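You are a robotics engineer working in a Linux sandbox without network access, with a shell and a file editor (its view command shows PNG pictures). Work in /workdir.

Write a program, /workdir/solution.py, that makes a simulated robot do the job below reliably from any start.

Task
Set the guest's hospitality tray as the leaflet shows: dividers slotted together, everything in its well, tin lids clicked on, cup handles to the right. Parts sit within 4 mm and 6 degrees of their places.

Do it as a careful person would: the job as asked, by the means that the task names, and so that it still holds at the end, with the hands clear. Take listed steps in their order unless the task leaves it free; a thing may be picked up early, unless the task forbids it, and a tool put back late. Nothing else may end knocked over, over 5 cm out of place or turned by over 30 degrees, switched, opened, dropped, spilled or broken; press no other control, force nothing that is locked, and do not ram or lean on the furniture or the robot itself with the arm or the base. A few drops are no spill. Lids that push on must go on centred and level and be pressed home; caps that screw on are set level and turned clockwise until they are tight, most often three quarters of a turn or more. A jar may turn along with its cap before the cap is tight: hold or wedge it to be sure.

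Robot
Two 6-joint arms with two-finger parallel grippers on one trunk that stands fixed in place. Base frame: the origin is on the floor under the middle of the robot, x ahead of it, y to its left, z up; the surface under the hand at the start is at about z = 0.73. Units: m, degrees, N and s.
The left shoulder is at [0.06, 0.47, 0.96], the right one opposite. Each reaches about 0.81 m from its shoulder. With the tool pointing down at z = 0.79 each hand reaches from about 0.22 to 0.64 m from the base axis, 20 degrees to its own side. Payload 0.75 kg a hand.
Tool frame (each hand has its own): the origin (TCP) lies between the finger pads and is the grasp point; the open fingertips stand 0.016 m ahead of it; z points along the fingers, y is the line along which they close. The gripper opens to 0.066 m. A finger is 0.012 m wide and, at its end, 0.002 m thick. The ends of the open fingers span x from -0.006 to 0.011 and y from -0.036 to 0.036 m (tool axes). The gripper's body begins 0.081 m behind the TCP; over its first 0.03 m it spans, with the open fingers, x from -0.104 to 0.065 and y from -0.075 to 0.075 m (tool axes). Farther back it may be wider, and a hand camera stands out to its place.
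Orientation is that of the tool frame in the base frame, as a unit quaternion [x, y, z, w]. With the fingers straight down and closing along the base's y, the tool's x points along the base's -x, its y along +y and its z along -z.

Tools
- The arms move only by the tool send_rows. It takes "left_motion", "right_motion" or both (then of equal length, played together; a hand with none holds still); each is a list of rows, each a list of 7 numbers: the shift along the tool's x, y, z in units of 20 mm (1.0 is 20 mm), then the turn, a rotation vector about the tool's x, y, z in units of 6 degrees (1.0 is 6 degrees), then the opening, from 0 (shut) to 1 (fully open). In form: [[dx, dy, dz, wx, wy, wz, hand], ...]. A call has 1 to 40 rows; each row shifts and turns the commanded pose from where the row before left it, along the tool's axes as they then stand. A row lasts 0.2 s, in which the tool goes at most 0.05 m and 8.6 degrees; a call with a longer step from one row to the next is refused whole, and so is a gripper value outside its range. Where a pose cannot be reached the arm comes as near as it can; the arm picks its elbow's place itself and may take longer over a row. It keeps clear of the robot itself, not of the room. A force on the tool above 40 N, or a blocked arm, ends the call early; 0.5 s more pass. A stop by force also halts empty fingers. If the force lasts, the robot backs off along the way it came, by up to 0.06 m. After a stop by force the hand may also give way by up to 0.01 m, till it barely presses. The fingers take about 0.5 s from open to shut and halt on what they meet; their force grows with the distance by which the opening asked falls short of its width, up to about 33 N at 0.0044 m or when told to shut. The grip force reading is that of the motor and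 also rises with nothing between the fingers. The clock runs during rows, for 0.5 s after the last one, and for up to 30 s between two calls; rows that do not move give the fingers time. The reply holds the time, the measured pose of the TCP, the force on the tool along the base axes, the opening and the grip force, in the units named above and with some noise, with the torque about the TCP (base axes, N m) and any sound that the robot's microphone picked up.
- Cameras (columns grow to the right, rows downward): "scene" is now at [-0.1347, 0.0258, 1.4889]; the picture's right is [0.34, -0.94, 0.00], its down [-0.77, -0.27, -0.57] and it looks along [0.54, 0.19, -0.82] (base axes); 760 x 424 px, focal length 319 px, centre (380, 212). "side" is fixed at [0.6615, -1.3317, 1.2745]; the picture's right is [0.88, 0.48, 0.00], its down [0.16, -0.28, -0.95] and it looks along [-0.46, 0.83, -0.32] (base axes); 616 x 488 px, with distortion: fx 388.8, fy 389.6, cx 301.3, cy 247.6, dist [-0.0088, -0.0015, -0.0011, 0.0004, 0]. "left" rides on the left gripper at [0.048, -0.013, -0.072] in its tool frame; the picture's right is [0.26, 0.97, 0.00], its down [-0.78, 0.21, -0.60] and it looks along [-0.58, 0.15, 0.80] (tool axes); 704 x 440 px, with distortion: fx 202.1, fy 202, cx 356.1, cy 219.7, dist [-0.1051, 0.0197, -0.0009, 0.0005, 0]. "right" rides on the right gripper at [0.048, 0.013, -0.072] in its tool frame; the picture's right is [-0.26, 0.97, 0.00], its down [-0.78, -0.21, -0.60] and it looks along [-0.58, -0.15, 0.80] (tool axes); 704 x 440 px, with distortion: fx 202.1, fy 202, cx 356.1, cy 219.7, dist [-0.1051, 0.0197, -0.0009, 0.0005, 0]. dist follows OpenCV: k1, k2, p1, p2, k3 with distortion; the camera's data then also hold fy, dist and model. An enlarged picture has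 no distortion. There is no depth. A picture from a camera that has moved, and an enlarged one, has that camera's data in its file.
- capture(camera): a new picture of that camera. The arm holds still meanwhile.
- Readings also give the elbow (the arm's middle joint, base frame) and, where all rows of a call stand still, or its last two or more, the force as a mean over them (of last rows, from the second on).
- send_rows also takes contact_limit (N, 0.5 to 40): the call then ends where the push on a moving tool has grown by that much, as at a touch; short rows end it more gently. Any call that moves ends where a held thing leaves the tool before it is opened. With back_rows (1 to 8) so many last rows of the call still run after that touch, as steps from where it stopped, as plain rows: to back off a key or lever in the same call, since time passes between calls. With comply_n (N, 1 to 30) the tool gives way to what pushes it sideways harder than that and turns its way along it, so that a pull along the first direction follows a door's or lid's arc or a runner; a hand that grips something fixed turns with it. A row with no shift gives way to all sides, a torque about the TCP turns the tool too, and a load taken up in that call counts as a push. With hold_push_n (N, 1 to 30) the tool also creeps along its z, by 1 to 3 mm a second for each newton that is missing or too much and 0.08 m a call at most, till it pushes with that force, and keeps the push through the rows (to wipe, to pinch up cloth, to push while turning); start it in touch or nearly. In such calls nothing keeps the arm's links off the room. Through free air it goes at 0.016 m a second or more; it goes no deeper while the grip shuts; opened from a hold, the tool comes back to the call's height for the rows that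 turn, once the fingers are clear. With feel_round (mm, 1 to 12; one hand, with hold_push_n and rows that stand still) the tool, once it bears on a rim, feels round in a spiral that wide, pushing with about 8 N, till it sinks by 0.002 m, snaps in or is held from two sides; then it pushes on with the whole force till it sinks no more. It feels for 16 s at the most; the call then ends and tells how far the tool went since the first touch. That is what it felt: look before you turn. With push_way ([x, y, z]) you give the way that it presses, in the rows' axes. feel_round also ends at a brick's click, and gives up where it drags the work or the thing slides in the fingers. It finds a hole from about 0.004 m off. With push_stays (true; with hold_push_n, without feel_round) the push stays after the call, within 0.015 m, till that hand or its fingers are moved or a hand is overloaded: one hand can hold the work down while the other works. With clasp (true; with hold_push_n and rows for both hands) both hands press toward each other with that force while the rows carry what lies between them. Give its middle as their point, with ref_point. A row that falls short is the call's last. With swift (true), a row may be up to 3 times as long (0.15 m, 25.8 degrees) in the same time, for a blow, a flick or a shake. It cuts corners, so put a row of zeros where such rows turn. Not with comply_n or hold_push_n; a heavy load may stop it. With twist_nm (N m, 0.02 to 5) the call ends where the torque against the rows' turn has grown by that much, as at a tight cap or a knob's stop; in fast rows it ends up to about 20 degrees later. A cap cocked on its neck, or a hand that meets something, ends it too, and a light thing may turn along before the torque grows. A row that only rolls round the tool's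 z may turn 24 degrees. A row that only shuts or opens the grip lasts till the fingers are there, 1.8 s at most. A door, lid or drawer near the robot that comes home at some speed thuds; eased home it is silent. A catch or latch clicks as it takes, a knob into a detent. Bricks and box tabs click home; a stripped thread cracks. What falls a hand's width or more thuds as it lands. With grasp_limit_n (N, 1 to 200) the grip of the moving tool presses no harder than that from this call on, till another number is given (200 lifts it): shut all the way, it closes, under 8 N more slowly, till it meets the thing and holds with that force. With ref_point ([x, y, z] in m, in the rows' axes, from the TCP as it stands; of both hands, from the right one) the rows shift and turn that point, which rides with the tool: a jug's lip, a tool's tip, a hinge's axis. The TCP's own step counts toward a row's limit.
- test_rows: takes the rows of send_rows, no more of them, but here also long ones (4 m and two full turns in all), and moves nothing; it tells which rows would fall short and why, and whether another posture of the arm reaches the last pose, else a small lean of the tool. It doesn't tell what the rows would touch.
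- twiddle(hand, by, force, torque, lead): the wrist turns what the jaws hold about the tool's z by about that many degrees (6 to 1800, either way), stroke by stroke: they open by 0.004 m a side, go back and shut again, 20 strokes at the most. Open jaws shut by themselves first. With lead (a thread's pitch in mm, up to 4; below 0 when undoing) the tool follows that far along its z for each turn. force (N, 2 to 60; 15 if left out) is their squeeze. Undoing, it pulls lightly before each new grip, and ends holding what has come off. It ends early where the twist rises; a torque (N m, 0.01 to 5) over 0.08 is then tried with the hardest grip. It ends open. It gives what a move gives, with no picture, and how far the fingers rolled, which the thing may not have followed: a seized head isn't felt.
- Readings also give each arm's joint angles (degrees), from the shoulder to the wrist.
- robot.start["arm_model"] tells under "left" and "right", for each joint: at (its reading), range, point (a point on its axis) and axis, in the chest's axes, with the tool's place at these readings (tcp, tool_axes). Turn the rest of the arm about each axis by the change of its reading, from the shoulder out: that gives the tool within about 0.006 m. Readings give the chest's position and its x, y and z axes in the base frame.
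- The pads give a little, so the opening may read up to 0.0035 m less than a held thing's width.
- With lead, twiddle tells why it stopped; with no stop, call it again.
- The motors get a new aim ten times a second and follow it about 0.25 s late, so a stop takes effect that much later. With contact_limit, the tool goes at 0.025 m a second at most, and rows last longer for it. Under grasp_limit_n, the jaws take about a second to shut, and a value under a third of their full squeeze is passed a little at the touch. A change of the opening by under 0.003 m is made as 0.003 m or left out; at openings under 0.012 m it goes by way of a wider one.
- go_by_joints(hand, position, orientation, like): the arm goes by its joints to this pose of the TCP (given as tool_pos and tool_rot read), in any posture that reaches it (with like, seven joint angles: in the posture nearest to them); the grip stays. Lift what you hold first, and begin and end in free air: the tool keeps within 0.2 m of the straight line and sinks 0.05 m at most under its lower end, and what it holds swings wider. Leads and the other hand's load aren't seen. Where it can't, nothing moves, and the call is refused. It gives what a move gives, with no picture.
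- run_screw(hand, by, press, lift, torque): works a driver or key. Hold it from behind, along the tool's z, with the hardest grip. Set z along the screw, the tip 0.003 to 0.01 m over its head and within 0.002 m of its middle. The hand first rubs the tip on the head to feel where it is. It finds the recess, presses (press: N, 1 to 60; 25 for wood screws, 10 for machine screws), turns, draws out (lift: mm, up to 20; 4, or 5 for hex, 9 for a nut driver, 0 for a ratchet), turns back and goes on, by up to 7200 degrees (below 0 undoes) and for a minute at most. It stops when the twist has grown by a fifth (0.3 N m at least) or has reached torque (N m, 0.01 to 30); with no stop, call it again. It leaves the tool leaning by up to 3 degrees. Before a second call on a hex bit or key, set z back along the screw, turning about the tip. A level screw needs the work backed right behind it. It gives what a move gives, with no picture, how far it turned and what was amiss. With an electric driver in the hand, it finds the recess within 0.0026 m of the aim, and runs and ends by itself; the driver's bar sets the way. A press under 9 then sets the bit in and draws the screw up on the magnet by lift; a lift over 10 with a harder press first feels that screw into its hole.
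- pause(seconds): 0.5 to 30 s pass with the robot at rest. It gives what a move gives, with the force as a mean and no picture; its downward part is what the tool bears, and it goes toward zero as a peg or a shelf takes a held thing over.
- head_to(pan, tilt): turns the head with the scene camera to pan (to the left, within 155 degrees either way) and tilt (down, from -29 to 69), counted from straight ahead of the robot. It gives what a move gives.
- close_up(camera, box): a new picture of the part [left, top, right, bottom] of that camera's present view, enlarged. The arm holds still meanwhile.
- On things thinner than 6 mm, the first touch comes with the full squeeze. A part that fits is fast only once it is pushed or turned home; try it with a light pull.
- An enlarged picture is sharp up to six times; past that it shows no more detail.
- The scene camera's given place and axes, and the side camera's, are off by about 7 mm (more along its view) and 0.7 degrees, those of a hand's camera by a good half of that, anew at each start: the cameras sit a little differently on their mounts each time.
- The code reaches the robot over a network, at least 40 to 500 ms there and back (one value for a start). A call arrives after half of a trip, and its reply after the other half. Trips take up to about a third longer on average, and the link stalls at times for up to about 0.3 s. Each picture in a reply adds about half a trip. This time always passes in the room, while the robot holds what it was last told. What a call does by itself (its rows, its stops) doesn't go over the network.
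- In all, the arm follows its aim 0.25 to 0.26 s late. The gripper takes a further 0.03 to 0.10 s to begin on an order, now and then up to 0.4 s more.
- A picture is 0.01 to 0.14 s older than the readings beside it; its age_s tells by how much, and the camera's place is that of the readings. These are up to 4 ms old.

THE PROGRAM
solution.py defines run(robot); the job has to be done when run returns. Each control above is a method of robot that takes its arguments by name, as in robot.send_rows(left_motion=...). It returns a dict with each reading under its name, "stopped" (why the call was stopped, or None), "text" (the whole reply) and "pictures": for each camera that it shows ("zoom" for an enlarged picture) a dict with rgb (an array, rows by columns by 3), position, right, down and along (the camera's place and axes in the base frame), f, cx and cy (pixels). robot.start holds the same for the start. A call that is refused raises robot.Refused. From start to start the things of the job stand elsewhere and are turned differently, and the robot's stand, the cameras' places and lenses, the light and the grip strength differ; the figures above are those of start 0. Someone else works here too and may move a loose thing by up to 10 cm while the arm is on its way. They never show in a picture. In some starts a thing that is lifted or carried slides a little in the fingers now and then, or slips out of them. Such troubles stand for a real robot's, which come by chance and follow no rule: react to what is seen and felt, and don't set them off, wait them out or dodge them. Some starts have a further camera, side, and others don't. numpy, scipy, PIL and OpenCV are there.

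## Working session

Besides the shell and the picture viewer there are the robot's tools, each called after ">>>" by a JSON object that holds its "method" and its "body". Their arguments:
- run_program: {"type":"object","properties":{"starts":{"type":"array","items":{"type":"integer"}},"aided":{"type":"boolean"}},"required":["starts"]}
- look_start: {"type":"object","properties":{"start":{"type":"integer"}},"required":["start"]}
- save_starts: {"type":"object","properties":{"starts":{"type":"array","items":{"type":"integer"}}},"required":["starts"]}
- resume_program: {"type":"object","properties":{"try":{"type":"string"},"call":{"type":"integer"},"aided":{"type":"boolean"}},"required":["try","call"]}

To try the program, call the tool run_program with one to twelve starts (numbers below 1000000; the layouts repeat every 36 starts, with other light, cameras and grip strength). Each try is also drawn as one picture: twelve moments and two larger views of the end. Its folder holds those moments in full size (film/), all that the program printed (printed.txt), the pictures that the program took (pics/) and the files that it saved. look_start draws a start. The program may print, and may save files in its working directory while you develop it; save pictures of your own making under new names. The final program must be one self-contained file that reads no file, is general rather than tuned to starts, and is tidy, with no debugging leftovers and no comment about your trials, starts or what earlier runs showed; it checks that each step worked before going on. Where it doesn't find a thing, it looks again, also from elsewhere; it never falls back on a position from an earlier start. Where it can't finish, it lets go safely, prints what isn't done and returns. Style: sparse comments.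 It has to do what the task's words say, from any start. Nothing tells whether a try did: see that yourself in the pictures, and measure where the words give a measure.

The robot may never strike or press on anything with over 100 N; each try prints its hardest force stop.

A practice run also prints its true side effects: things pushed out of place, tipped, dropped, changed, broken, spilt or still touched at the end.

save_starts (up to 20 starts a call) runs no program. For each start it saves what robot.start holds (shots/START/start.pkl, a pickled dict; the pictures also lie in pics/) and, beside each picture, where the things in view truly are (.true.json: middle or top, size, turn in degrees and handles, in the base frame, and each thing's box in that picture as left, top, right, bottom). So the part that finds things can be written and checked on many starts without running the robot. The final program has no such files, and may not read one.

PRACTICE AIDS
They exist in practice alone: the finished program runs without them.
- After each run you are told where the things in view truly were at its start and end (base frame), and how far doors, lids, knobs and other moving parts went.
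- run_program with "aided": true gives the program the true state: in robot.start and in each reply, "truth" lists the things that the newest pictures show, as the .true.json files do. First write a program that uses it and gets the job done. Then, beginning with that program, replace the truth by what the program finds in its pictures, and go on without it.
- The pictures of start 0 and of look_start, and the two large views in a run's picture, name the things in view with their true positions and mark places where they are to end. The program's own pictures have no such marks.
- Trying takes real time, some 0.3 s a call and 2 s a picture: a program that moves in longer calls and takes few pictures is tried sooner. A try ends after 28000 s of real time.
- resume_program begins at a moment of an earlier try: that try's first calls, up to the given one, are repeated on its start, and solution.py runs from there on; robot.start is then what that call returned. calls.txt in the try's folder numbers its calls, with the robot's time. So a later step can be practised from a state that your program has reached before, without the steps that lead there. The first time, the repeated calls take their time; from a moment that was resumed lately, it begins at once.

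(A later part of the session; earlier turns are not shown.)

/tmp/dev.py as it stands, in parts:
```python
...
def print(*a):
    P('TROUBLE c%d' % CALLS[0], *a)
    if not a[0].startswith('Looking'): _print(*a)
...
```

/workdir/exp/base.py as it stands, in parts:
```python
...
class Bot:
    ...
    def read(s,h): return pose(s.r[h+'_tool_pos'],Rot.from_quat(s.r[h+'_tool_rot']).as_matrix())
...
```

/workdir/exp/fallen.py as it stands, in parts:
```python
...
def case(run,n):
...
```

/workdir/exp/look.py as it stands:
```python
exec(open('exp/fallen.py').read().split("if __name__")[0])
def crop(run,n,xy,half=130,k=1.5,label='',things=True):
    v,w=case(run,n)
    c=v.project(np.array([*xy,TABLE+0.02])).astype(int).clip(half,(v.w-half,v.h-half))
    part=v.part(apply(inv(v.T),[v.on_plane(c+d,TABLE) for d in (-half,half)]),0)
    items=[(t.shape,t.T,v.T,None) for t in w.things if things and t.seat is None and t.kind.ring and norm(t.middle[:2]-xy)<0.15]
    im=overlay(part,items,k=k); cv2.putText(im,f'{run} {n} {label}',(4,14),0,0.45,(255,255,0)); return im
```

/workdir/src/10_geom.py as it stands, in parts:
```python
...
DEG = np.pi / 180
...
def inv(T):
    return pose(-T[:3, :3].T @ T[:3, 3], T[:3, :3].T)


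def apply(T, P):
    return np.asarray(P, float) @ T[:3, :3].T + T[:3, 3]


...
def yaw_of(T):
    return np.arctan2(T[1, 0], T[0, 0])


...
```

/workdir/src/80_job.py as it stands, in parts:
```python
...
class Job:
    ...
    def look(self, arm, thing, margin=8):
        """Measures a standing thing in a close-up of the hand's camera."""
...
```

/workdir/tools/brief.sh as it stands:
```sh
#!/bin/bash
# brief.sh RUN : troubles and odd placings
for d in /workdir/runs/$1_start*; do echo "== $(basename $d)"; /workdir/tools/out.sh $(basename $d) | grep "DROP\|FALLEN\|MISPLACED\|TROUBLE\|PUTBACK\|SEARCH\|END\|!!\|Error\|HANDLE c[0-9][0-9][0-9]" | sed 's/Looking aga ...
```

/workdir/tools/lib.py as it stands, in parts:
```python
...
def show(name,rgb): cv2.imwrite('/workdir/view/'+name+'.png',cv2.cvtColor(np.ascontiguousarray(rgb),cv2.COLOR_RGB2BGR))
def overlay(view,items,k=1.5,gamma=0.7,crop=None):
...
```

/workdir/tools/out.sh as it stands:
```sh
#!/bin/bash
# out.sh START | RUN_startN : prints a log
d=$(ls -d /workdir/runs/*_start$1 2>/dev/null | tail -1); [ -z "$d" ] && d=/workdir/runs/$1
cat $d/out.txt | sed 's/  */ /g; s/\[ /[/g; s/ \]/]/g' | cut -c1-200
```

```bash
cd /workdir && tools/brief.sh 040 14 | grep -v HANDLE | cut -c1-100 | grep -v "^$" | head -80; tools/out.sh 040_start37 | awk '/PICK c7[0-9][0-9] red lid|PICK c8[0-9][0-9] red lid/{f=1} f' | grep -v "drift\|check" | head -90 | cut -c1-130
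```

```text
== 040_start37
c633 the sugar bowl is not where it was.
 MISPLACED c833 red lid [0.47 -0.08 1.48 131.04] tilt 0.3 t 863
 MISPLACED c840 red lid [0.58 -0.1 1.36 131.04] tilt 0.3 t 872
 MISPLACED c899 red lid [0.91 -1.58 1.22 130.33] tilt 0.2 t 926
 MISPLACED c906 red lid [0.94 -1.58 1.17 130.33] tilt 0.2 t 935
 !! 1232 send_rows stopped in row 5 (left hand): the held thing left the tool; the commanded pose is
c1232 the left arm was stopped: stopped in row 5 (left hand): the held thing left the tool; the comm
 FALLEN c1246 cup 0.65 [535.49 417.95 757.01] tilt 84
 FALLEN c1246 cup 0.70 [538.98 420. 753.24] tilt 86
 FALLEN c1246 cup 0.72 [539.32 420.25 752.9] tilt 86
== 040_start39
 !! 908 send_rows stopped in row 5 (left hand): the held thing left the tool; the commanded pose is 
c908 the left arm was stopped: stopped in row 5 (left hand): the held thing left the tool; the comma
 MISPLACED c1396 strong capsule [-0.2 8.86 0.63 109.93] tilt 0.1 t 1506
c1396 the strong capsule is out of reach. (+4)
c1438 GAVE UP strong capsule
== 040_start42
c1269 The tray is set.
END c1269 real 2488 cpu 72
== 040_start43
c397 the short divider does not go in.
PUTBACK c422
 !! 990 send_rows stopped in row 7 (right hand): the held thing left the tool; the commanded pose is
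c990 the right arm was stopped: stopped in row 7 (right hand): the held thing left the tool; the com
 FALLEN c1004 sugar bowl 0.87 [411.86 -55.92 758.42] tilt 0
 MISPLACED c1455 cup [1.98 3.1 -1.27 0.61] tilt 0.1 t 1564
== 040_start45
 MISPLACED c1061 cup [0.22 0.26 -0.44 -4.82] tilt 0.1 t 973
c1238 The tray is set.
END c1238 real 2081 cpu 68
== 040_start59
 !! 66 send_rows stopped in row 16 (right hand): the held thing left the tool; the commanded pose is
c66 the right arm was stopped: stopped in row 16 (right hand): the held thing left the tool; the com
c140 no long divider is to be seen. (+1)
c216 GAVE UP long divider
c436 the right arm has met something.
c450 the short divider cannot be put down as it is held.
PUTBACK c472
c816 the short divider does not go in.
PUTBACK c839
c1020 the right arm has met something.
c1035 the short divider cannot be put down as it is held.
PUTBACK c1058
c1363 the short divider does not go in.
== 040_start68
 !! 1133 send_rows stopped in row 1 (left hand): the held thing left the tool; the commanded pose is
c1133 the left arm was stopped: stopped in row 1 (left hand): the held thing left the tool; the comm
== 040_start70
c533 the red lid has been moved.
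 MISPLACED c955 red lid [1.64 -2.61 3.16 -18.51] tilt 0.3 t 1252
c1422 The tray is set.
END c1422 real 2943 cpu 81
PICK c773 red lid right [486.05 -381.13 730.06] grasp [0.77 0.14 19.84] lean 12 q [13. 44. 98. -1. 27. 2.]
 travel c776 right [486.83 -381. 780.93] err [-0.07 -0.25 0.5 0.03 -0.14 0.14]
 fit193 c777 lid m0.96 n256 d [-0.17 -0.56 0.67 -0.01 -0.06 -0.01] sd [0.07 0.04 0.11]
 straight c781 err [-1.33 -0.65 -0.89 -0.04 0.35 0.01] F [-0.2 0.2 3.6] w 60.8
 fit194 c782 lid m0.93 n361 d [0.08 -0.29 -0.16 -0.01 -0.06 -0.] sd [0.06 0.03 0.08]
 lower c787 err [-0.51 -0.07 -0.45 0.09 0.15 0.11]
 grip c789 w 48.0 f 19.4
 straight c793 err [0.91 -0.11 1.19 -0.02 -0.26 0.04] F [-0.4 0.3 -4.9] w 48.0
 fit195 c794 lid m0.98 n244 d [-0.31 0.03 -0.53 0.07 0.25 0.] sd [0.08 0.03 0.11]
 HELD [0.41 0.08 0.45 -0.11 0.23 0.02] w 48.0
PUT c794 red lid [48. 59.25 58.05] tilt 0
 travel c796 right [472.9 -32.14 831.73] err [-0. 0.55 0.82 -0.01 -0.14 0.17]
 fit196 c798 lid m0.93 n313 d [-0.12 -0.07 0.11 -0.07 0.11 0.] sd [0.08 0.07 0.13]
 fit197 c798 tray m0.72 n257 d [0.32 -0.54 -0.02 -0.08 -0.06 0.03] sd [0.15 0.26 0.19]
 fit198 c798 tin m0.70 n243 d [0.02 -0.34 0.13 -0.04 0.05 -0.01] sd [0.21 0.16 0.28]
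 fit199 c798 tin m0.77 n269 d [-0.95 -0.67 0.76 -0.24 0.82 -0.] sd [0.26 0.24 0.57]
 look_down c798 thing-goal [-0.4 1.17 24.25] tilt 0.0 w 48.0
 straight c799 err [0.78 -0.63 -0.31 0.02 0.04 -0.08] F [2.9 3.3 2.8] w 48.0
 lower c802 err [-0.11 -0.25 0.92 0.11 0.27 0.46]
 fit200 c804 lid m0.85 n285 d [-0.11 -0.13 0.35 -0.52 0.42 0.] sd [0.08 0.07 0.13]
 fit201 c804 tray m0.84 n260 d [-0.05 0.16 -0.2 -0. -0.02 -0.09] sd [0.12 0.17 0.12]
 fit202 c804 tin m0.73 n186 d [0.01 -0.07 0.09 -0.07 -0.01 -0.] sd [0.17 0.12 0.25]
 look_down c804 thing-goal [-0.07 -0.44 14.91] tilt 0.8 w 48.0
 lower c812 err [0.56 0.26 -0.41 -0.17 0.73 0.06]
 push c819 5 at [471.83 -33.32 785.95] F [8.4 9.1 10.1]
 sink c819 err [-0.43 -0.15 -1.89 -0.37 0.61 1.05] F [8.4 9.1 10.1]
 fit203 c822 lid m0.88 n152 d [0.86 1.09 2.33 0.48 -0.58 -0.02] sd [0.24 0.23 0.25]
 fit204 c822 tray m0.80 n197 d [-0.35 -0.38 0.13 0.04 0.01 0.08] sd [0.12 0.18 0.12]
 fit205 c822 tin m0.73 n108 d [0. -0.1 0.08 -0.09 -0. -0.] sd [0.13 0.1 0.26]
 look_down c822 thing-goal [0.25 0.79 0.84] tilt 0.2 w 48.0
 push c823 9 at [471.17 -34.23 785.81] F [7.2 7.2 10.9]
 fit206 c825 Turned m0.90 n193 d [0.23 0.23 3.52 0.01 -0.08 -0.02] sd [0.16 0.14 0.1]
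 SEAM c825 0.018 angle 25 far 98
 grip c826 w 53.8 f 0.1
 straight c829 err [0.06 -0.1 -0.26 0.07 -0.11 0.04] F [-1.8 -2.9 -4.2] w 53.8
 fit207 c830 tray m0.81 n272 d [0.04 -0.14 -0.09 -0.01 -0.02 0.05] sd [0.14 0.18 0.14]
 travel c832 right [438.27 -45.77 806.7] err [0.71 0.4 0.41 -0.01 0.01 -0.12]
 fit208 c833 Turned m0.88 n268 d [0.16 -0.02 0.59 0.05 -0.13 -0.] sd [0.17 0.07 0.09]
 SEAM c833 0.350 angle 43 far 124
 MISPLACED c833 red lid [0.47 -0.08 1.48 131.04] tilt 0.3 t 863
 travel c836 right [449.07 -60.96 814.65] err [0.24 0.17 1.28 0.02 -0.11 0.06]
 fit209 c837 tray m0.88 n329 d [-0.37 -0.11 0.66 -0. 0.02 -0.03] sd [0.14 0.15 0.14]
 travel c839 right [438.23 -45.83 807.32] err [0.15 -0.59 0.64 -0.06 -0.03 -0.09]
 fit210 c840 Turned m0.85 n258 d [-0.04 -0.23 -0.25 -0.05 0.03 -0.] sd [0.16 0.07 0.09]
 SEAM c840 0.313 angle 43 far 126
 MISPLACED c840 red lid [0.58 -0.1 1.36 131.04] tilt 0.3 t 872
PICK c840 red lid right [471.26 -34.15 789.29] grasp [0.77 0.14 19.84] lean 12 q [47. 65. 42. 0. 63. -5.]
 travel c842 right [471.82 -33.45 840.27] err [-0.41 -0.87 -0.63 -0.23 0.2 -0.1]
 fit211 c843 Turned m0.88 n203 d [-0.01 0.03 0.26 0. -0.07 0.] sd [0.08 0.08 0.14]
 straight c847 err [0.31 0.23 0.63 0. 0.02 0.05] F [3.9 2.8 2.8] w 60.8
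 fit212 c848 Turned m0.92 n287 d [0.03 0.11 0.14 0.06 -0. 0.] sd [0.06 0.06 0.08]
 lower c853 err [-0.25 0.14 -0.32 0.05 -0.17 0.26]
 grip c855 w 48.0 f 18.9
 straight c858 err [0. 0.06 1.09 -0.14 0.08 0.06] F [-2.3 -3.1 -5.6] w 48.0
 fit213 c859 lid m0.94 n236 d [-0.15 0. 0.05 -0.08 0.23 0.] sd [0.08 0.07 0.12]
 HELD [0.08 0.12 -0.07 -0.13 0.21 0.03] w 48.0
PUT c859 red lid [48. 59.25 58.05] tilt 0
 travel c861 right [472.69 -32.74 831.23] err [-0.51 -0.1 0.6 0.19 0.09 0.26]
 fit214 c863 lid m0.95 n317 d [-0. -0. -0. 0.01 -0. 0.] sd [0.08 0.07 0.13]
 fit215 c863 tray m0.83 n295 d [0.15 -0.23 -0.23 -0.05 -0.06 0.] sd [0.14 0.19 0.13]
 fit216 c863 tin m0.76 n252 d [-0.37 0.24 0.05 -0.05 -0.04 -0.] sd [0.14 0.1 0.25]
 look_down c863 thing-goal [-0.21 -0.18 24.19] tilt 0.3 w 48.0
 straight c864 err [-0.4 -1.38 -3.38 -0.25 0.29 0.2] F [-4.9 -6.2 0.5] w 48.0
 lower c865 err [-0.55 -0.18 -0.43 -0.03 0.23 0.18]
 fit217 c867 lid m0.89 n296 d [-0.1 -0.11 0.36 -0.68 0.52 0.] sd [0.08 0.07 0.13]
 fit218 c867 tray m0.78 n232 d [0.31 -0.36 -0.09 -0.04 -0.05 0.04] sd [0.13 0.17 0.12]
 fit219 c867 tin m0.74 n184 d [-0.13 -0.09 0.03 -0.03 -0.02 -0.] sd [0.13 0.09 0.24]
 look_down c867 thing-goal [-0.79 0.06 13.43] tilt 1.0 w 48.0
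 lower c875 err [0.09 -0.93 0.35 -0.99 0.61 0.13]
 push c880 5 at [470.57 -34.88 789.63] F [-0.5 0.3 5.6]
 push c883 5 at [472.16 -33.3 787.63] F [7.2 9.2 10.9]
 sink c885 err [0.2 0.3 -0.28 -0.85 0.25 0.32] F [-9.7 -11.5 3.6]
 fit220 c888 lid m0.91 n159 d [0.3 0.54 1.39 0.21 0.04 0.02] sd [0.2 0.17 0.19]
 fit221 c888 tray m0.79 n193 d [-0.15 -0.01 0.1 0.09 0.03 0.01] sd [0.14 0.21 0.12]
 fit222 c888 tin m0.53 n67 d [0.54 0.3 0.02 -0.14 0.28 0.03] sd [0.16 0.08 0.27]
 fit223 c888 tin m0.72 n191 d [0.47 0.81 -3.98 1.23 -1.12 0.] sd [0.19 0.16 0.75]
 look_down c888 thing-goal [1.23 1.2 1.15] tilt 0.7 w 48.0
 push c889 14 at [468.32 -36.71 778.41] F [9. 8.9 14.3]
 fit224 c891 Turned m0.40 n84 d [1.42 1.66 -0.2 2.06 -1.88 0.] sd [0.14 0.08 0.33]
 fit225 c891 Turned m0.90 n181 d [1.43 1.67 10.85 1.92 -1.65 0.01] sd [0.22 0.15 0.1]
 SEAM c891 0.014 angle 26 far 93
 grip c892 w 53.8 f 0.0
 straight c895 err [0.41 0.07 0.79 0.16 -0.18 0.02] F [1.2 0.8 -4.1] w 53.8
 fit226 c896 tray m0.86 n249 d [-0.06 -0.2 -0.6 -0.04 -0.04 -0.05] sd [0.15 0.17 0.13]
 travel c898 right [436.49 -46.91 806.78] err [0.16 -0.07 0.06 -0.11 -0. 0.09]
 fit227 c899 Turned m0.91 n276 d [0.38 0.37 0.2 -0.37 0.23 0.] sd [0.17 0.07 0.08]
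 SEAM c899 0.366 angle 43 far 125
 MISPLACED c899 red lid [0.91 -1.58 1.22 130.33] tilt 0.2 t 926
 travel c902 right [447.44 -61.82 814.39] err [0.33 -0.29 0.95 -0.12 0.1 -0.18]
 fit228 c903 tray m0.86 n321 d [0.05 0.03 0.59 0.01 -0. 0.03] sd [0.14 0.14 0.14]
```

```bash
cd /workdir && tools/out.sh 040_start37 | awk '/PICK c906 red lid/{f=1} f' | grep "push\|SEAM\|PLACED\|Turned\|sink" | head -12 | cut -c1-130; echo; for d in runs/040_start* runs/038_start* ; do echo "== $d"; tools/out.sh $(basename $d) | awk '/^PICK/{f=($0~/(red|green) lid/)} f' | grep "push c[0-9]* \(9\|14\|19\)\|SEAM\|Turned" | awk '/push/{printf " P%s", $3; p=1} /Turned/{if(p){gsub(/\[/,"",$9); s=$9}} /SEAM/{if(p) printf "(slid %s seam %s@%s)", s,$3,$5; else printf " side %s |", $3; p=0} END{print ""}'; done
```

```text
 fit230 c909 Turned m0.96 n222 d [-0. -0.2 0.4 0.05 -0.12 0.] sd [0.1 0.06 0.13]
 fit231 c914 Turned m0.91 n284 d [0.14 0.08 0.57 0.11 -0.16 0.] sd [0.08 0.04 0.1]
 push c955 5 at [469.1 -36.12 789.5] F [6.1 7.4 4.4]
 push c960 5 at [471.02 -33.92 788.49] F [3.5 1.6 9.6]
 sink c961 err [0.45 0.36 -0.08 0.15 -0.02 1.23] F [-12.7 -13.7 3.3]
 push c965 14 at [468.8 -35.21 782.67] F [8.3 8.4 16.7]
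 fit244 c967 Turned m0.46 n100 d [1.07 0.76 0.01 0.28 -0.79 -0.05] sd [0.15 0.05 0.34]
 fit245 c967 Turned m0.89 n187 d [1. 0.79 5.62 0.15 -0.91 -0.02] sd [0.19 0.05 0.1]
 SEAM c967 0.027 angle 24 far 99
 fit247 c975 Turned m0.84 n254 d [0.29 0.95 0.9 -0.61 0.05 0.01] sd [0.18 0.08 0.1]
 SEAM c975 0.002 angle 44 far 125
 PLACED c976 red lid [-0.12 -1.43 1. 131.31] tilt 0.5 t 998

== runs/040_start37
 P9(slid 7.6 seam 0.000@42) side 0.009 | P9(slid 3.52 seam 0.018@25) side 0.350 | side 0.313 | P14(slid 10.85 seam 0.014@26) side 0.366 | side 0.381 | P14(slid 5.62 seam 0.027@24) side 0.002 |
== runs/040_start39
 P9(slid 1.15 seam 0.012@75) side 0.000 | P9(slid 0.65 seam 0.000@54) side 0.000 |
== runs/040_start42
 P9(slid 0.22 seam 0.007@16) side 0.017 | P9(slid 0.87 seam 0.001@12) side 0.005 |
== runs/040_start43
 P9(slid -0.05 seam 0.000@31) side 0.000 | P9(slid 2.56 seam 0.003@27) side 0.000 |
== runs/040_start45
 P9(slid 0.14 seam 0.006@16) side 0.000 | P9(slid 0.89 seam 0.003@17) side 0.000 |
== runs/040_start59

== runs/040_start68
 P9(slid 1.44 seam 0.001@43) side 0.000 | P9(slid -0.05 seam 0.000@28) side 0.000 |
== runs/040_start70
 P9(slid 1.24 seam 0.006@67) side 0.012 | P9(slid 0.39 seam 0.000@51) side 0.000 |
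== runs/038_start1

== runs/038_start20

== runs/038_start30

== runs/038_start7
```

```bash
cd /workdir && tools/out.sh 040_start43 | awk '/^PICK c[0-9]* short/{f=1} /PLACED.*short/{exit} f' | grep "PICK\|HELD\|sink\|look_down\|TROUBLE\|PUT" | cut -c1-120 | head -50; tools/out.sh 040_start37 | grep -B8 "c633 Looking" | cut -c1-140
```

```text
PICK c105 short divider right [455.18 -251.04 734.24] grasp [47.78 0. 34.91] lean 2 q [25. 57. 65. -0. 61. 21.]
 HELD [-0.65 1.24 1.07 -0.4 -0.86 0.19] w 2.7
PUT c130 short divider [82.05 0. 7.55] tilt 0
 look_down c137 thing-goal [3.7 -1.91 39.56] tilt 6.2 w 2.7
 look_down c152 thing-goal [0.93 -0.29 38.2] tilt 0.8 w 2.7
 sink c172 err [1.35 -0.17 15.67 -0.25 -0.18 -0.14] F [1.9 0.8 9.8]
 look_down c177 thing-goal [0.67 0.32 16.37] tilt 1.6 w 2.7
 look_down c192 thing-goal [0.57 0.06 35.] tilt 0.7 w 2.7
 sink c207 err [1.31 0.21 15.66 -0.22 -0.41 -0.] F [5.5 3.8 10.3]
 look_down c212 thing-goal [0.2 0.2 16.38] tilt 0.8 w 2.7
 look_down c223 thing-goal [-0.28 -0.08 37.86] tilt 0.9 w 2.7
 sink c235 err [-0.26 -0.39 15.26 0.36 0.34 -0.1] F [10.6 7.1 10.3]
 look_down c240 thing-goal [-1.41 -0.39 16.43] tilt 2.7 w 2.7
 look_down c252 thing-goal [-1.18 -0.12 38.72] tilt 1.0 w 2.7
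 sink c266 err [1.29 0.14 13.25 -0.03 0.13 -0.1] F [0.9 -0.3 8.9]
 look_down c271 thing-goal [0.24 0.06 14.24] tilt 1.4 w 2.7
 look_down c282 thing-goal [-1.53 -0.03 40.69] tilt 2.4 w 2.7
 sink c297 err [0.82 -0. 14.16 1.76 0.23 -0.18] F [10. 8. 10.9]
 look_down c302 thing-goal [-0.52 -0.07 15.91] tilt 3.4 w 2.7
 look_down c313 thing-goal [0.4 -0.93 37.31] tilt 1.1 w 2.7
 sink c330 err [0.13 0.03 14.95 0.1 0.17 0.01] F [6.4 4.8 9.6]
 look_down c335 thing-goal [-0.79 -0.44 16.64] tilt 2.2 w 2.7
 look_down c349 thing-goal [0.93 -1.06 39.12] tilt 0.1 w 2.7
 sink c365 err [0.81 0.28 15.54 -0.39 0.45 0.13] F [5.6 2.8 10.6]
 look_down c370 thing-goal [0.75 -0.25 16.49] tilt 1.7 w 2.7
 look_down c382 thing-goal [-0.86 0.75 39.56] tilt 1.0 w 2.7
 sink c392 err [0.05 0.09 16.26 -1.47 0.44 -0.2] F [2.8 1.8 9.5]
 look_down c397 thing-goal [-1.28 0.9 16.79] tilt 2.2 w 2.7
TROUBLE c397 Looking again: the short divider does not go in.
 sink c417 err [0.84 0.71 10. 0.19 0.1 0.44] F [1.9 0.7 7.7]
PUTBACK c422
PICK c438 short divider right [451.58 -250.64 734.14] grasp [80.4 0. 35.22] lean 6 q [25. 57. 65. -4. 54. 23.]
 HELD [0.1 0.1 0.8 0.03 -0.49 0.04] w 2.7
PUT c459 short divider [82.05 0. 7.55] tilt 0
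 look_down c465 thing-goal [-1.64 -0.69 46.21] tilt 0.5 w 2.7
 look_down c477 thing-goal [-0.24 0.2 40.65] tilt 1.0 w 2.7
 sink c500 err [1.43 0.62 0.08 -0.22 0.05 -0.03] F [-17.1 -12.1 5.8]
 look_down c505 thing-goal [1.05 0.57 0.65] tilt 0.5 w 2.7
 fit158 c624 tin m0.85 n478 d [0.21 -0.15 -0.82 -0.06 -0.26 0.] sd [0.21 0.15 0.11]
 PLACED c624 red tin [-0.34 0.82 -0.62 140.15] tilt 0.2 t 631
PICK c624 sugar bowl left [649.03 419.09 729.74] grasp [-2.32 1.34 45.94] lean 36 q [1. 56. 74. -43. 25. 70.]
 travel c626 right [260. -699.9 1030.] err [0.76 -0.13 1.9 -0.21 -0.32 0.15]
 travel c628 left [646.79 420.46 916.7] err [-1.03 -0.4 0.02 0.08 0.29 0.07]
 travel c632 left [646.79 420.46 811.7] err [-0.54 -0.18 -0.57 -0.11 0.25 -0.15]
 fit159 c633 bowl m0.21 n96 d [5.93 1.93 3.48 -0.12 -0.26 -0.28] sd [0.45 0.27 0.32]
 fit160 c633 bowl m0.30 n134 d [9.73 1.49 1.61 -3.5 2.73 -0.02] sd [0.71 0.34 0.43]
TROUBLE c633 Looking again: the sugar bowl is not where it was.
```

```bash
cd /workdir && cat exp/fallen.py | head -40; cat > /tmp/a.py <<'E'
exec(open('/workdir/exp/look.py').read())
for run,n in (('041_start1',213),('041_start2',381),('041_start8',147)):
    v,w=case(run,n)
    for t in w.things:
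        if 'divider' in t.kind.name: print(run,t.kind.name,t.T[:3,3].round(3),round(yaw_of(t.T)/DEG))
    print({k:f[0][:3,3].round(3) for k,f in w.fixtures.items()})
E
python /tmp/a.py; grep -n "class Divider" -A48 src/30_shapes.py; grep -n "^OUTER\|^INNER\|^FLOOR\|^CROSSING\|^BLOCK\|^TABLE\|RIM" src/*.py | head
```

```text
exec(open('tools/lib.py').read())
import time
def case(run,n):
    v=View(pickle.load(open(f'runs/{run}/pano{n}.pkl','rb'))); d=pickle.load(open(f'runs/{run}/world{n}.pkl','rb')); v.T=d['head']
    job=Job(FakeRobot(int(run.split('start')[1]))); w=job.world
    w.things=[Thing(KINDS[k],T,spread(1,1)) for k,T in d['things']]; w.tray=w.things[0]; w.fixtures=d['fixtures']; w.head=d['head']
    for t,s in zip(w.things,d['seats']):
        t.seat=s
        for slot in w.slots:
            if s is not None and slot.kind.shape is t.kind.shape and norm((s-slot.seat)[:3,3])<0.01: t.hidden=slot.hides
    return v,w
def draw(v,shape,T,label,half=110):
    c=v.project(apply(T,(0,0,shape.height/2))).astype(int).clip(half,(v.w-half,v.h-half))
    part=v.part(apply(inv(v.T),[v.on_plane(c+d,TABLE) for d in (-half,half)]),0)
    im=overlay(part,[(shape,T,v.T,None)],k=1.5); cv2.putText(im,label,(4,14),0,0.45,(255,255,0)); return im
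if __name__=='__main__':
    ims=[]
    for run,n,name,drop,xy in (('036_start43',1522,'cup',None,(0.36,0.15)),('036_start42',1336,'saucer',None,(0.3,0.2)),('036_start45',1001,'saucer',None,(0.3,0.1)),
        ('036_start43',1522,'saucer',1,(0.36,0.15)),('036_start42',1336,'cup',None,(0.35,0.0)),('036_start42',1336,'milk',None,(0.35,0.0)),('036_start42',1336,'green lid',None,(0.35,0.0)),('036_start42',1336,'sugar lid',None,(0.35,0.0)),('036_start42',1336,'bottle',None,(0.35,0.0)),('036_start42',1336,'mild capsule',None,(0.35,-0.1)),('036_start42',1336,'sugar bowl',None,(0.35,0.0)),('036_start42',1336,'red tin',None,(0.35,0.0))):
        v,w=case(run,n); kind=KINDS[name]
        if drop: w.things.remove(max((t for t in w.things if t.kind is kind),key=lambda t:t.T[1,3]))
        t0=time.time(); rest=unexplained(v,w.things); t1=time.time()
        r,T=find_fallen(rest,kind,w.things,*xy)
        print(run,name,'%.2f'%r,None if T is None else (T[:3,3]*1000).round(), None if T is None else round(np.degrees(np.arccos(T[2,2]))),'%.1f %.1f s'%(t1-t0,time.time()-t1))
        if T is not None: ims.append(draw(v,BODIES.get(kind.shape,kind.shape),T,'%s %.2f'%(name,r)))
    show('a',grid(ims,4))
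041_start1 long divider [0.424 0.011 0.737] -91
041_start1 short divider [ 0.542 -0.005  0.734] -83
{'leaflet': array([0.65 , 0.016, 0.73 ]), 'long divider': array([ 0.567, -0.01 ,  0.734]), 'short divider': array([ 0.449, -0.212,  0.734])}
041_start2 long divider [0.372 0.007 0.738] 94
041_start2 short divider [ 0.555 -0.003  0.734] 90
{'leaflet': array([0.649, 0.013, 0.73 ]), 'long divider': array([0.58 , 0.004, 0.734]), 'short divider': array([ 0.41 , -0.214,  0.734])}
041_start8 long divider [0.444 0.01  0.735] -86
041_start8 short divider [0.595 0.013 0.744] -97
{'leaflet': array([0.66, 0.02, 0.73]), 'long divider': array([0.6  , 0.012, 0.734]), 'short divider': array([ 0.418, -0.211,  0.734])}
192:class Divider(Shape):
193-    """A board along x with a slot from its upper or lower edge; it may stand in a holder (length, width, height)."""
194-
195-    def __init__(self, length, slot, slot_up, holder=None):
196-        self.size, self.radius, self.height = length * MM, length / 2 * MM, 34 * MM
197-        self.slot, self.slot_up = slot, slot_up
198-        half, a, b = length / 2, slot - GROOVE, slot + GROOVE
199-        notch = [(b, 34), (b, 17), (a, 17), (a, 34)] if slot_up else [(b, 0), (b, 17), (a, 17), (a, 0)]
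200-        face = [(half, 0), (half, 34), *notch, (-half, 34), (-half, 0)] if slot_up else [(half, 34), (half, 0), *notch, (-half, 0), (-half, 34)]
201-        self.lines = [((p[0], y, p[1]), (q[0], y, q[1])) for y in (-2, 2) for p, q in zip(face, face[1:] + face[:1])]
202-        self.lines += [((x, -2, z), (x, 2, z)) for x, z in face]
203-        bridge = (0, 17) if slot_up else (17, 34)
204-        self.boxes = [((-half, -2, 0), (a, 2, 34)), ((b, -2, 0), (half, 2, 34)), ((-half, -2, bridge[0]), (half, 2, bridge[1]))]
205-        self.hulls = [corners((x, -2, 0), (x + length / 10, 2, 34)) * MM for x in np.arange(10) * length / 10 - half]
206-        self.skin = np.array([(x, y, z) for x in np.linspace(-half, half, 24) for y in (-2, 2) for z in (0, 34)]) * MM
207-        if holder:
208-            x, y, z = holder[0] / 2, holder[1] / 2, holder[2]
209-            self.boxes.append(((-x, -y, -4), (x, y, z)))
210-
211-    def notch(self):
212-        """The same board with only its slot's edges."""
213-        part = copy.copy(self)
214-        part.lines, part.size = [(a, b) for a, b in self.lines if max(abs(a[0] - self.slot), abs(b[0] - self.slot)) < 4], 20 * MM
215-        return part
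216-
217-    def edges(self, eye, step):
218-        # Edges across the length are few, so they are sampled more closely.
219-        P, t = joined([line(a, b, step if a[0] != b[0] else step / 3) for a, b in self.lines])
220-        ok = ~np.any([behind_box(P, eye, np.add(lo, 0.02), np.subtract(hi, 0.02)) for lo, hi in self.boxes], 0)
221-        return P[ok], t[ok]
222-
223-
224-class Sheet(Shape):
225-    """The leaflet: it rises along z from the middle of its lower edge, and x points behind it."""
226-
227-    size, height, half, lean = 420 * MM, 297 * MM, 210 * MM, 27 * DEG
228-    skin = corners((0, -half, 0), (0, half, height))
229-
230-    def edges(self, eye, step):
231-        y, z = self.half / MM, self.height / MM
232-        return joined([line((0, -y, 0), (0, y, 0), step), line((0, -y, 0), (0, -y, z), step), line((0, y, 0), (0, y, z), step)])
233-
234-
235-class Fingers(Shape):
236-    """The fingers in the tool's frame."""
237-
238-    size = 30 * MM
239-    BULK = [(7.8, 0, 16.7), (-1.7, 0, 16.3), (-13, 3, -15), (7.8, 2.4, 16.7), (12.9, 12.8, -8), (-24, 5, -55), (9, 30, -27),
240-            (19, 32, -40), (21, 33, -49), (15, 34, -56), (-17, 6, -60)]
src/10_geom.py:12:TABLE = 0.73
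src/30_shapes.py:4:FLOOR, FOAM, RIM, POSTS = 7.55, 14.0, 24.5, 26.0
src/30_shapes.py:5:INNER, OUTER = (172.5, 102.5), (180.0, 110.0)
src/30_shapes.py:6:BLOCK = ((87.1, -99.8, FOAM), (170.2, -3.65, 24.0))
src/30_shapes.py:7:CROSSING, GROOVE = (82.05, 14.3), 2.57
src/30_shapes.py:94:        ok = (np.abs(towards(P, eye, RIM)[:, :2]) < np.array(INNER) - 0.5).all(1)
src/30_shapes.py:96:        ox, oy, oz = OUTER[0] - 0.4, OUTER[1] - 0.5, RIM + 0.45
src/30_shapes.py:98:            parts += [line((-ix, s * iy, RIM), (ix, s * iy, RIM), step), line((s * ix, -iy, RIM), (s * ix, iy, RIM), step)]
src/50_find.py:151:    top = Overhead(view, TABLE + RIM * MM, 3 * MM)
src/60_plan.py:4:NEAR_RIM = np.array([-53.3, 0, 18]) * MM
```

```bash
cd /workdir && cat src/20_view.py | sed -n 1,230p
```

```text
class View:
    """A picture with its camera model and its edge images."""

    def __init__(self, pic):
        self.rgb = np.ascontiguousarray(pic["rgb"])
        self.h, self.w = self.rgb.shape[:2]
        self.f = np.array([pic["f"], pic.get("fy", pic["f"])], float)
        self.c = np.array([pic["cx"], pic["cy"]], float) - 0.5
        self.dist = np.array(pic["dist"], float) if pic.get("dist") is not None else None
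        self.told = pose(pic["position"], square(np.array([pic["right"], pic["down"], pic["along"]], float).T))
        self.T = self.told
        self.blind = np.zeros((self.h, self.w), np.uint8)
        self.grad = None
        self.maps = {}

    def pixels(self, P):
        """Points in the camera's frame to pixels."""
        z = np.maximum(P[..., 2:], 1e-3)
        xy = P[..., :2] / z
        if self.dist is not None:
            k1, k2, p1, p2, k3 = self.dist
            xy = xy * np.minimum(1, 3.2 / np.maximum(np.linalg.norm(xy, axis=-1, keepdims=True), 1e-9))
            x, y = xy[..., 0], xy[..., 1]
            r = x * x + y * y
            g = 1 + r * (k1 + r * (k2 + r * k3))
            xy = np.stack([x * g + 2 * p1 * x * y + p2 * (r + 2 * x * x), y * g + p1 * (r + 2 * y * y) + 2 * p2 * x * y], -1)
        return xy * self.f + self.c

    def project(self, P):
        return self.pixels(apply(inv(self.T), P))

    def rays(self, uv):
        """Pixels to directions in the camera's frame."""
        want = (np.asarray(uv, float) - self.c) / self.f
        d = np.concatenate([want, np.ones(want.shape[:-1] + (1,))], -1)
        if self.dist is not None:
            for _ in range(25):
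                d[..., :2] += 0.9 * (want - (self.pixels(d) - self.c) / self.f)
        return d

    def on_plane(self, uv, z):
        d = self.rays(uv) @ self.T[:3, :3].T
        return self.T[:3, 3] + d * ((z - self.T[2, 3]) / np.minimum(d[..., 2:], -1e-6))

    def inside(self, uv, margin=2):
        return (uv[..., 0] >= margin) & (uv[..., 0] < self.w - 1 - margin) & (uv[..., 1] >= margin) & (uv[..., 1] < self.h - 1 - margin)

    def clear(self, uv, mask=None, margin=3):
        """Which pixels are in the picture and not hidden."""
        ok = self.inside(uv, margin)
        u, v = np.where(ok[..., None], np.rint(uv), 0).astype(int).reshape(-1, 2).T
        return ok & ((self.blind if mask is None else mask)[v, u] == 0).reshape(ok.shape)

    def box(self, uv, margin, most=4.0):
        """The part of the picture to enlarge in order to see these pixels."""
        lo, hi = (np.clip(v, 0, (self.w, self.h)) for v in (uv.min(0) - margin, uv.max(0) + margin))
        size = np.array([self.w, self.h])
        half = size / 2 * np.clip(((hi - lo) / size).max(), 1 / most, 1)
        middle = np.clip((lo + hi) / 2, half, size - half)
        return [int(v) for v in (*(middle - half), *(middle + half))]

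    def part(self, P, margin):
        """The part of the picture around points given in the camera's frame."""
        uv = self.pixels(P)
        lo = np.clip(uv.min(0) - margin, 0, (self.w - 24, self.h - 24)).astype(int)
        hi = np.clip(uv.max(0) + margin, lo + 24, (self.w, self.h)).astype(int)
        part = copy.copy(self)
        part.rgb, part.blind = (np.ascontiguousarray(a[lo[1]:hi[1], lo[0]:hi[0]]) for a in (self.rgb, self.blind))
        part.c, (part.w, part.h), part.grad, part.maps = self.c - lo, hi - lo, None, {}
        return part

    def cover(self, mask, P, grow=0):
        """Paints the hull of points (camera frame) into a mask."""
        P = P[P[:, 2] > 0.004]
        if len(P) < 3:
            return
        hull = cv2.convexHull(np.clip(self.pixels(P), -4000, 4000).astype(np.int32))
        cv2.fillConvexPoly(mask, hull, 1)
        if grow > 0:
            cv2.polylines(mask, [hull], True, 1, 2 * int(grow) + 1)

    def gradients(self):
        if self.grad is None:
            x = np.sqrt(self.rgb.astype(np.float32) + 6) * 16
            mix = np.array([[0.33, 0.4, 0.27], [0.9, -0.9, 0], [0.4, 0.4, -0.8]], np.float32)
            x = cv2.GaussianBlur(cv2.transform(x, mix), (0, 0), 0.8)
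            self.grad = [cv2.Scharr(x, cv2.CV_32F, 1, 0, scale=1 / 32), cv2.Scharr(x, cv2.CV_32F, 0, 1, scale=1 / 32)]
            self.noise = max(0.35, float(np.median(np.linalg.norm(self.grad[0][::3, ::3], axis=-1))))
        return self.grad

    def edge_maps(self, blur):
        """How much of an edge there is near each pixel, for eight directions."""
        if 0 not in self.maps:
            gx, gy = self.gradients()
            xx, xy, yy = (cv2.GaussianBlur((a * b).sum(-1), (0, 0), 0.8) for a, b in ((gx, gx), (gx, gy), (gy, gy)))
            maps = []
            for a in np.arange(8) * np.pi / 8:
                c, s = np.float32(np.cos(a)), np.float32(np.sin(a))
                along = np.sqrt(np.maximum(c * c * xx + 2 * c * s * xy + s * s * yy, 0))
                across = np.sqrt(np.maximum(s * s * xx - 2 * c * s * xy + c * c * yy, 0))
                e = np.maximum(along - 1.7 * across - 0.5 * self.noise, 0)
                maps.append(e / (e + 2.0 * self.noise + 1.0))
            self.maps[0] = maps
        if blur not in self.maps:
            k = np.ones((2 * int(blur * 0.6) + 1,) * 2, np.uint8)
            self.maps[blur] = np.array([cv2.GaussianBlur(cv2.dilate(m, k), (0, 0), blur * 0.7) for m in self.maps[0]])
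        return self.maps[blur]

    def edges(self, uv, n, reach):
        """Offset along n from each pixel to the edge that best matches it, and that edge's weight."""
        gx, gy = self.gradients()
        s = np.arange(-reach - 0.5, reach + 0.6, 0.5)
        t = np.stack([-n[:, 1], n[:, 0]], -1)
        nx, ny = n[:, 0, None, None], n[:, 1, None, None]
        ax = ay = 0
        for k in (-1.3, 0, 1.3):
            at = (uv[:, None] + k * t[:, None] + s[None, :, None] * n[:, None]).astype(np.float32)
            ax = ax + cv2.remap(gx, at, None, cv2.INTER_CUBIC, borderMode=cv2.BORDER_REPLICATE) / 3
            ay = ay + cv2.remap(gy, at, None, cv2.INTER_CUBIC, borderMode=cv2.BORDER_REPLICATE) / 3
        e = np.linalg.norm(ax * nx + ay * ny, axis=-1)
        across = np.linalg.norm(ay * nx - ax * ny, axis=-1)[:, 1:-1]
        lo, mid, hi = e[:, :-2], e[:, 1:-1], e[:, 2:]
        peak = (mid >= lo) & (mid > hi) & (mid > 1.5 * self.noise) & (across < 0.55 * mid + 0.3 * self.noise)
        strength = mid / (mid + 3 * self.noise + 2)
        score = peak * strength ** 2 * np.exp(-(s[1:-1] / (0.8 * reach)) ** 2)
        i, j = np.arange(len(uv)), score.argmax(1)
        curve = np.minimum(lo[i, j] - 2 * mid[i, j] + hi[i, j], -1e-6)
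        offset = s[j + 1] + np.clip(0.25 * (lo[i, j] - hi[i, j]) / curve, -0.3, 0.3)
        return offset, (score[i, j] > 0) * strength[i, j]


class Fit:
    """Where a shape is, in a frame of the caller's choice, with its covariance and how well it matched."""

    def __init__(self, T, cov, hits):
        self.T, self.cov, self.shown, self.count = T, cov, len(hits), int(np.sum(hits))
        self.match = self.count / max(self.shown, 1)

    def good(self, match=0.55, count=25):
        return self.match >= match and self.count >= count


def sample(shape, T, view, C, mask, step):
    """The visible edge points of a shape at T for a camera at C: pixels, normals, and their change with a nudge."""
    to_cam = inv(C) @ T
    P, t = shape.outline(inv(to_cam)[:3, 3], step)
    Pc = apply(to_cam, P)
    uv = view.pixels(Pc)
    ok = view.clear(uv, mask) & (Pc[:, 2] > 0.01)
    P, t, Pc, uv = P[ok], t[ok] @ to_cam[:3, :3].T, Pc[ok], uv[ok]
    D = np.stack([view.pixels(Pc + 1e-5 * C[k, :3]) - uv for k in range(3)], -1) / 1e-5
    d = unit(view.pixels(Pc + 1e-5 * t) - uv)
    J = np.concatenate([D, np.cross((P @ T[:3, :3].T)[:, None], D)], -1)
    return uv, np.stack([-d[:, 1], d[:, 0]], -1), J


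def step_for(shape, T, view, C, pixels):
    return max(0.4 * MM, pixels * max(norm(T[:3, 3] - C[:3, 3]), 0.07) / view.f[0], shape.size / 150)


def search(shape, T, cov, view, C, mask, keep=3):
    """Coarse search for the poses within cov that lie on most edges."""
    rng = np.random.default_rng(1)
    uv, n, J = sample(shape, T, view, C, mask, step_for(shape, T, view, C, 4))
    if len(uv) < 10:
        return [T]
    pick = rng.permutation(len(uv))[:220]
    uv, n, J = uv[pick], n[pick], J[pick]
    way = np.rint(np.arctan2(n[:, 1], n[:, 0]) / (np.pi / 8)).astype(int) % 8
    L = np.linalg.cholesky(cov)
    B = (J @ L).reshape(-1, 6)
    size, axes = np.linalg.eigh(B.T @ B / len(uv))
    size = np.sqrt(np.maximum(size, 1e-9))
    L, B = L @ axes, (B @ axes).astype(np.float32)

    def score(x, blur):
        p = uv.astype(np.float32) + (x.astype(np.float32) @ B.T).reshape(len(x), -1, 2) + 0.5
        u, v = np.clip(p[..., 0], 0, view.w - 1).astype(np.int32), np.clip(p[..., 1], 0, view.h - 1).astype(np.int32)
        return view.edge_maps(blur)[way, v, u].mean(1) - 0.006 * (x * x).sum(1)

    x = rng.normal(size=(3000, 6)) * np.where(size > 0.4 * size.max(), 1.4, 0.7)
    seeds = None
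    for blur in [b for b in (8, 4, 2) if b < size.max() * 0.7] + [1]:
        for _ in range(2):
            order = np.argsort(-score(x, blur))
            seeds = x[order[:1]]
            for i in order[1:400]:
                if len(seeds) < 12 and np.linalg.norm((seeds - x[i]) * size, axis=1).min() > 1.5 * blur:
                    seeds = np.vstack([seeds, x[i]])
            x = np.repeat(seeds, 1500 // len(seeds), 0)
            x = np.vstack([seeds, x + rng.normal(size=x.shape) * np.minimum(0.6 * blur / size, 0.6) * rng.random((len(x), 1))])
    far = [s for i, s in enumerate(seeds) if all(norm((s - o) * size) > 3 for o in seeds[:i])]
    return [nudge(T, L @ s) for s in far[:keep]]


def refine(shape, T, prior, cov, sights, reaches=(5, 3, 2, 2)):
    """Pulls a shape's edges onto those of one or more pictures; sights are (view, camera pose, mask)."""
    P = np.linalg.inv(cov)
    for reach in reaches:
        A, r, w = [], [], []
        for view, C, mask in sights:
            uv, n, J = sample(shape, T, view, C, mask, step_for(shape, T, view, C, 3))
            if len(uv):
                offset, weight = view.edges(uv, n, reach)
                A.append(np.einsum("ni,nij->nj", n, J))
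                r.append(offset)
                w.append(weight)
        if not A:
            return Fit(prior, cov, [])
        A, r, w = np.vstack(A), np.concatenate(r), np.concatenate(w)
        # Neighbouring edge points share their errors, so many of them count for less than their number.
        worth = 1 / (0.25 * (2 + len(r) / 40))
        d, off = np.zeros(6), gap(T, prior)
        for scale in (0.6, 0.4, 0.3, 0.25, 0.25):
            k = w / (1 + ((r - A @ d) / (scale * reach)) ** 2) ** 2 * worth
            info = A.T @ (A * k[:, None])
            d = np.linalg.solve(info + P, A.T @ (k * r) - P @ off)
        T = nudge(T, d)
    return Fit(T, np.linalg.inv(info + P), (w > 0) & (np.abs(r - A @ d) < 1.0))


def locate(shape, prior, cov, sights, keep=3):
    """Search in the first picture, then refine in all."""
    P = np.linalg.inv(cov)
    fits = [refine(shape, T, prior, cov, sights) for T in search(shape, prior, cov, *sights[0], keep=keep)]
    return max(fits, key=lambda f: f.match - 0.003 * gap(f.T, prior) @ P @ gap(f.T, prior))
```

```bash
cd /workdir && cat > /tmp/a.py <<'E'
exec(open('/workdir/exp/look.py').read())
ims=[]
for run,n in (('041_start7',73),('041_start4',83)):
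    v,w=case(run,n)
    t=[t for t in w.things if t.kind.name=='long divider'][0]
    print(t.T.round(3))
    part=v.part(apply(inv(v.T)@t.T,t.shape.skin),25)
    ims.append(overlay(part,[(t.shape,t.T,v.T,None)],k=3))
w=min(i.shape[1] for i in ims)
show('a',np.vstack([i[:,:w] for i in ims]))
E
python /tmp/a.py
```

```text
[[-0.081 -0.732  0.677  0.541]
 [-0.996  0.093 -0.019  0.006]
 [-0.049 -0.675 -0.736  0.768]
 [ 0.     0.     0.     1.   ]]
[[ 0.015 -0.788  0.615  0.444]
 [-0.999 -0.04  -0.028 -0.107]
 [ 0.047 -0.614 -0.788  0.768]
 [ 0.     0.     0.     1.   ]]
```

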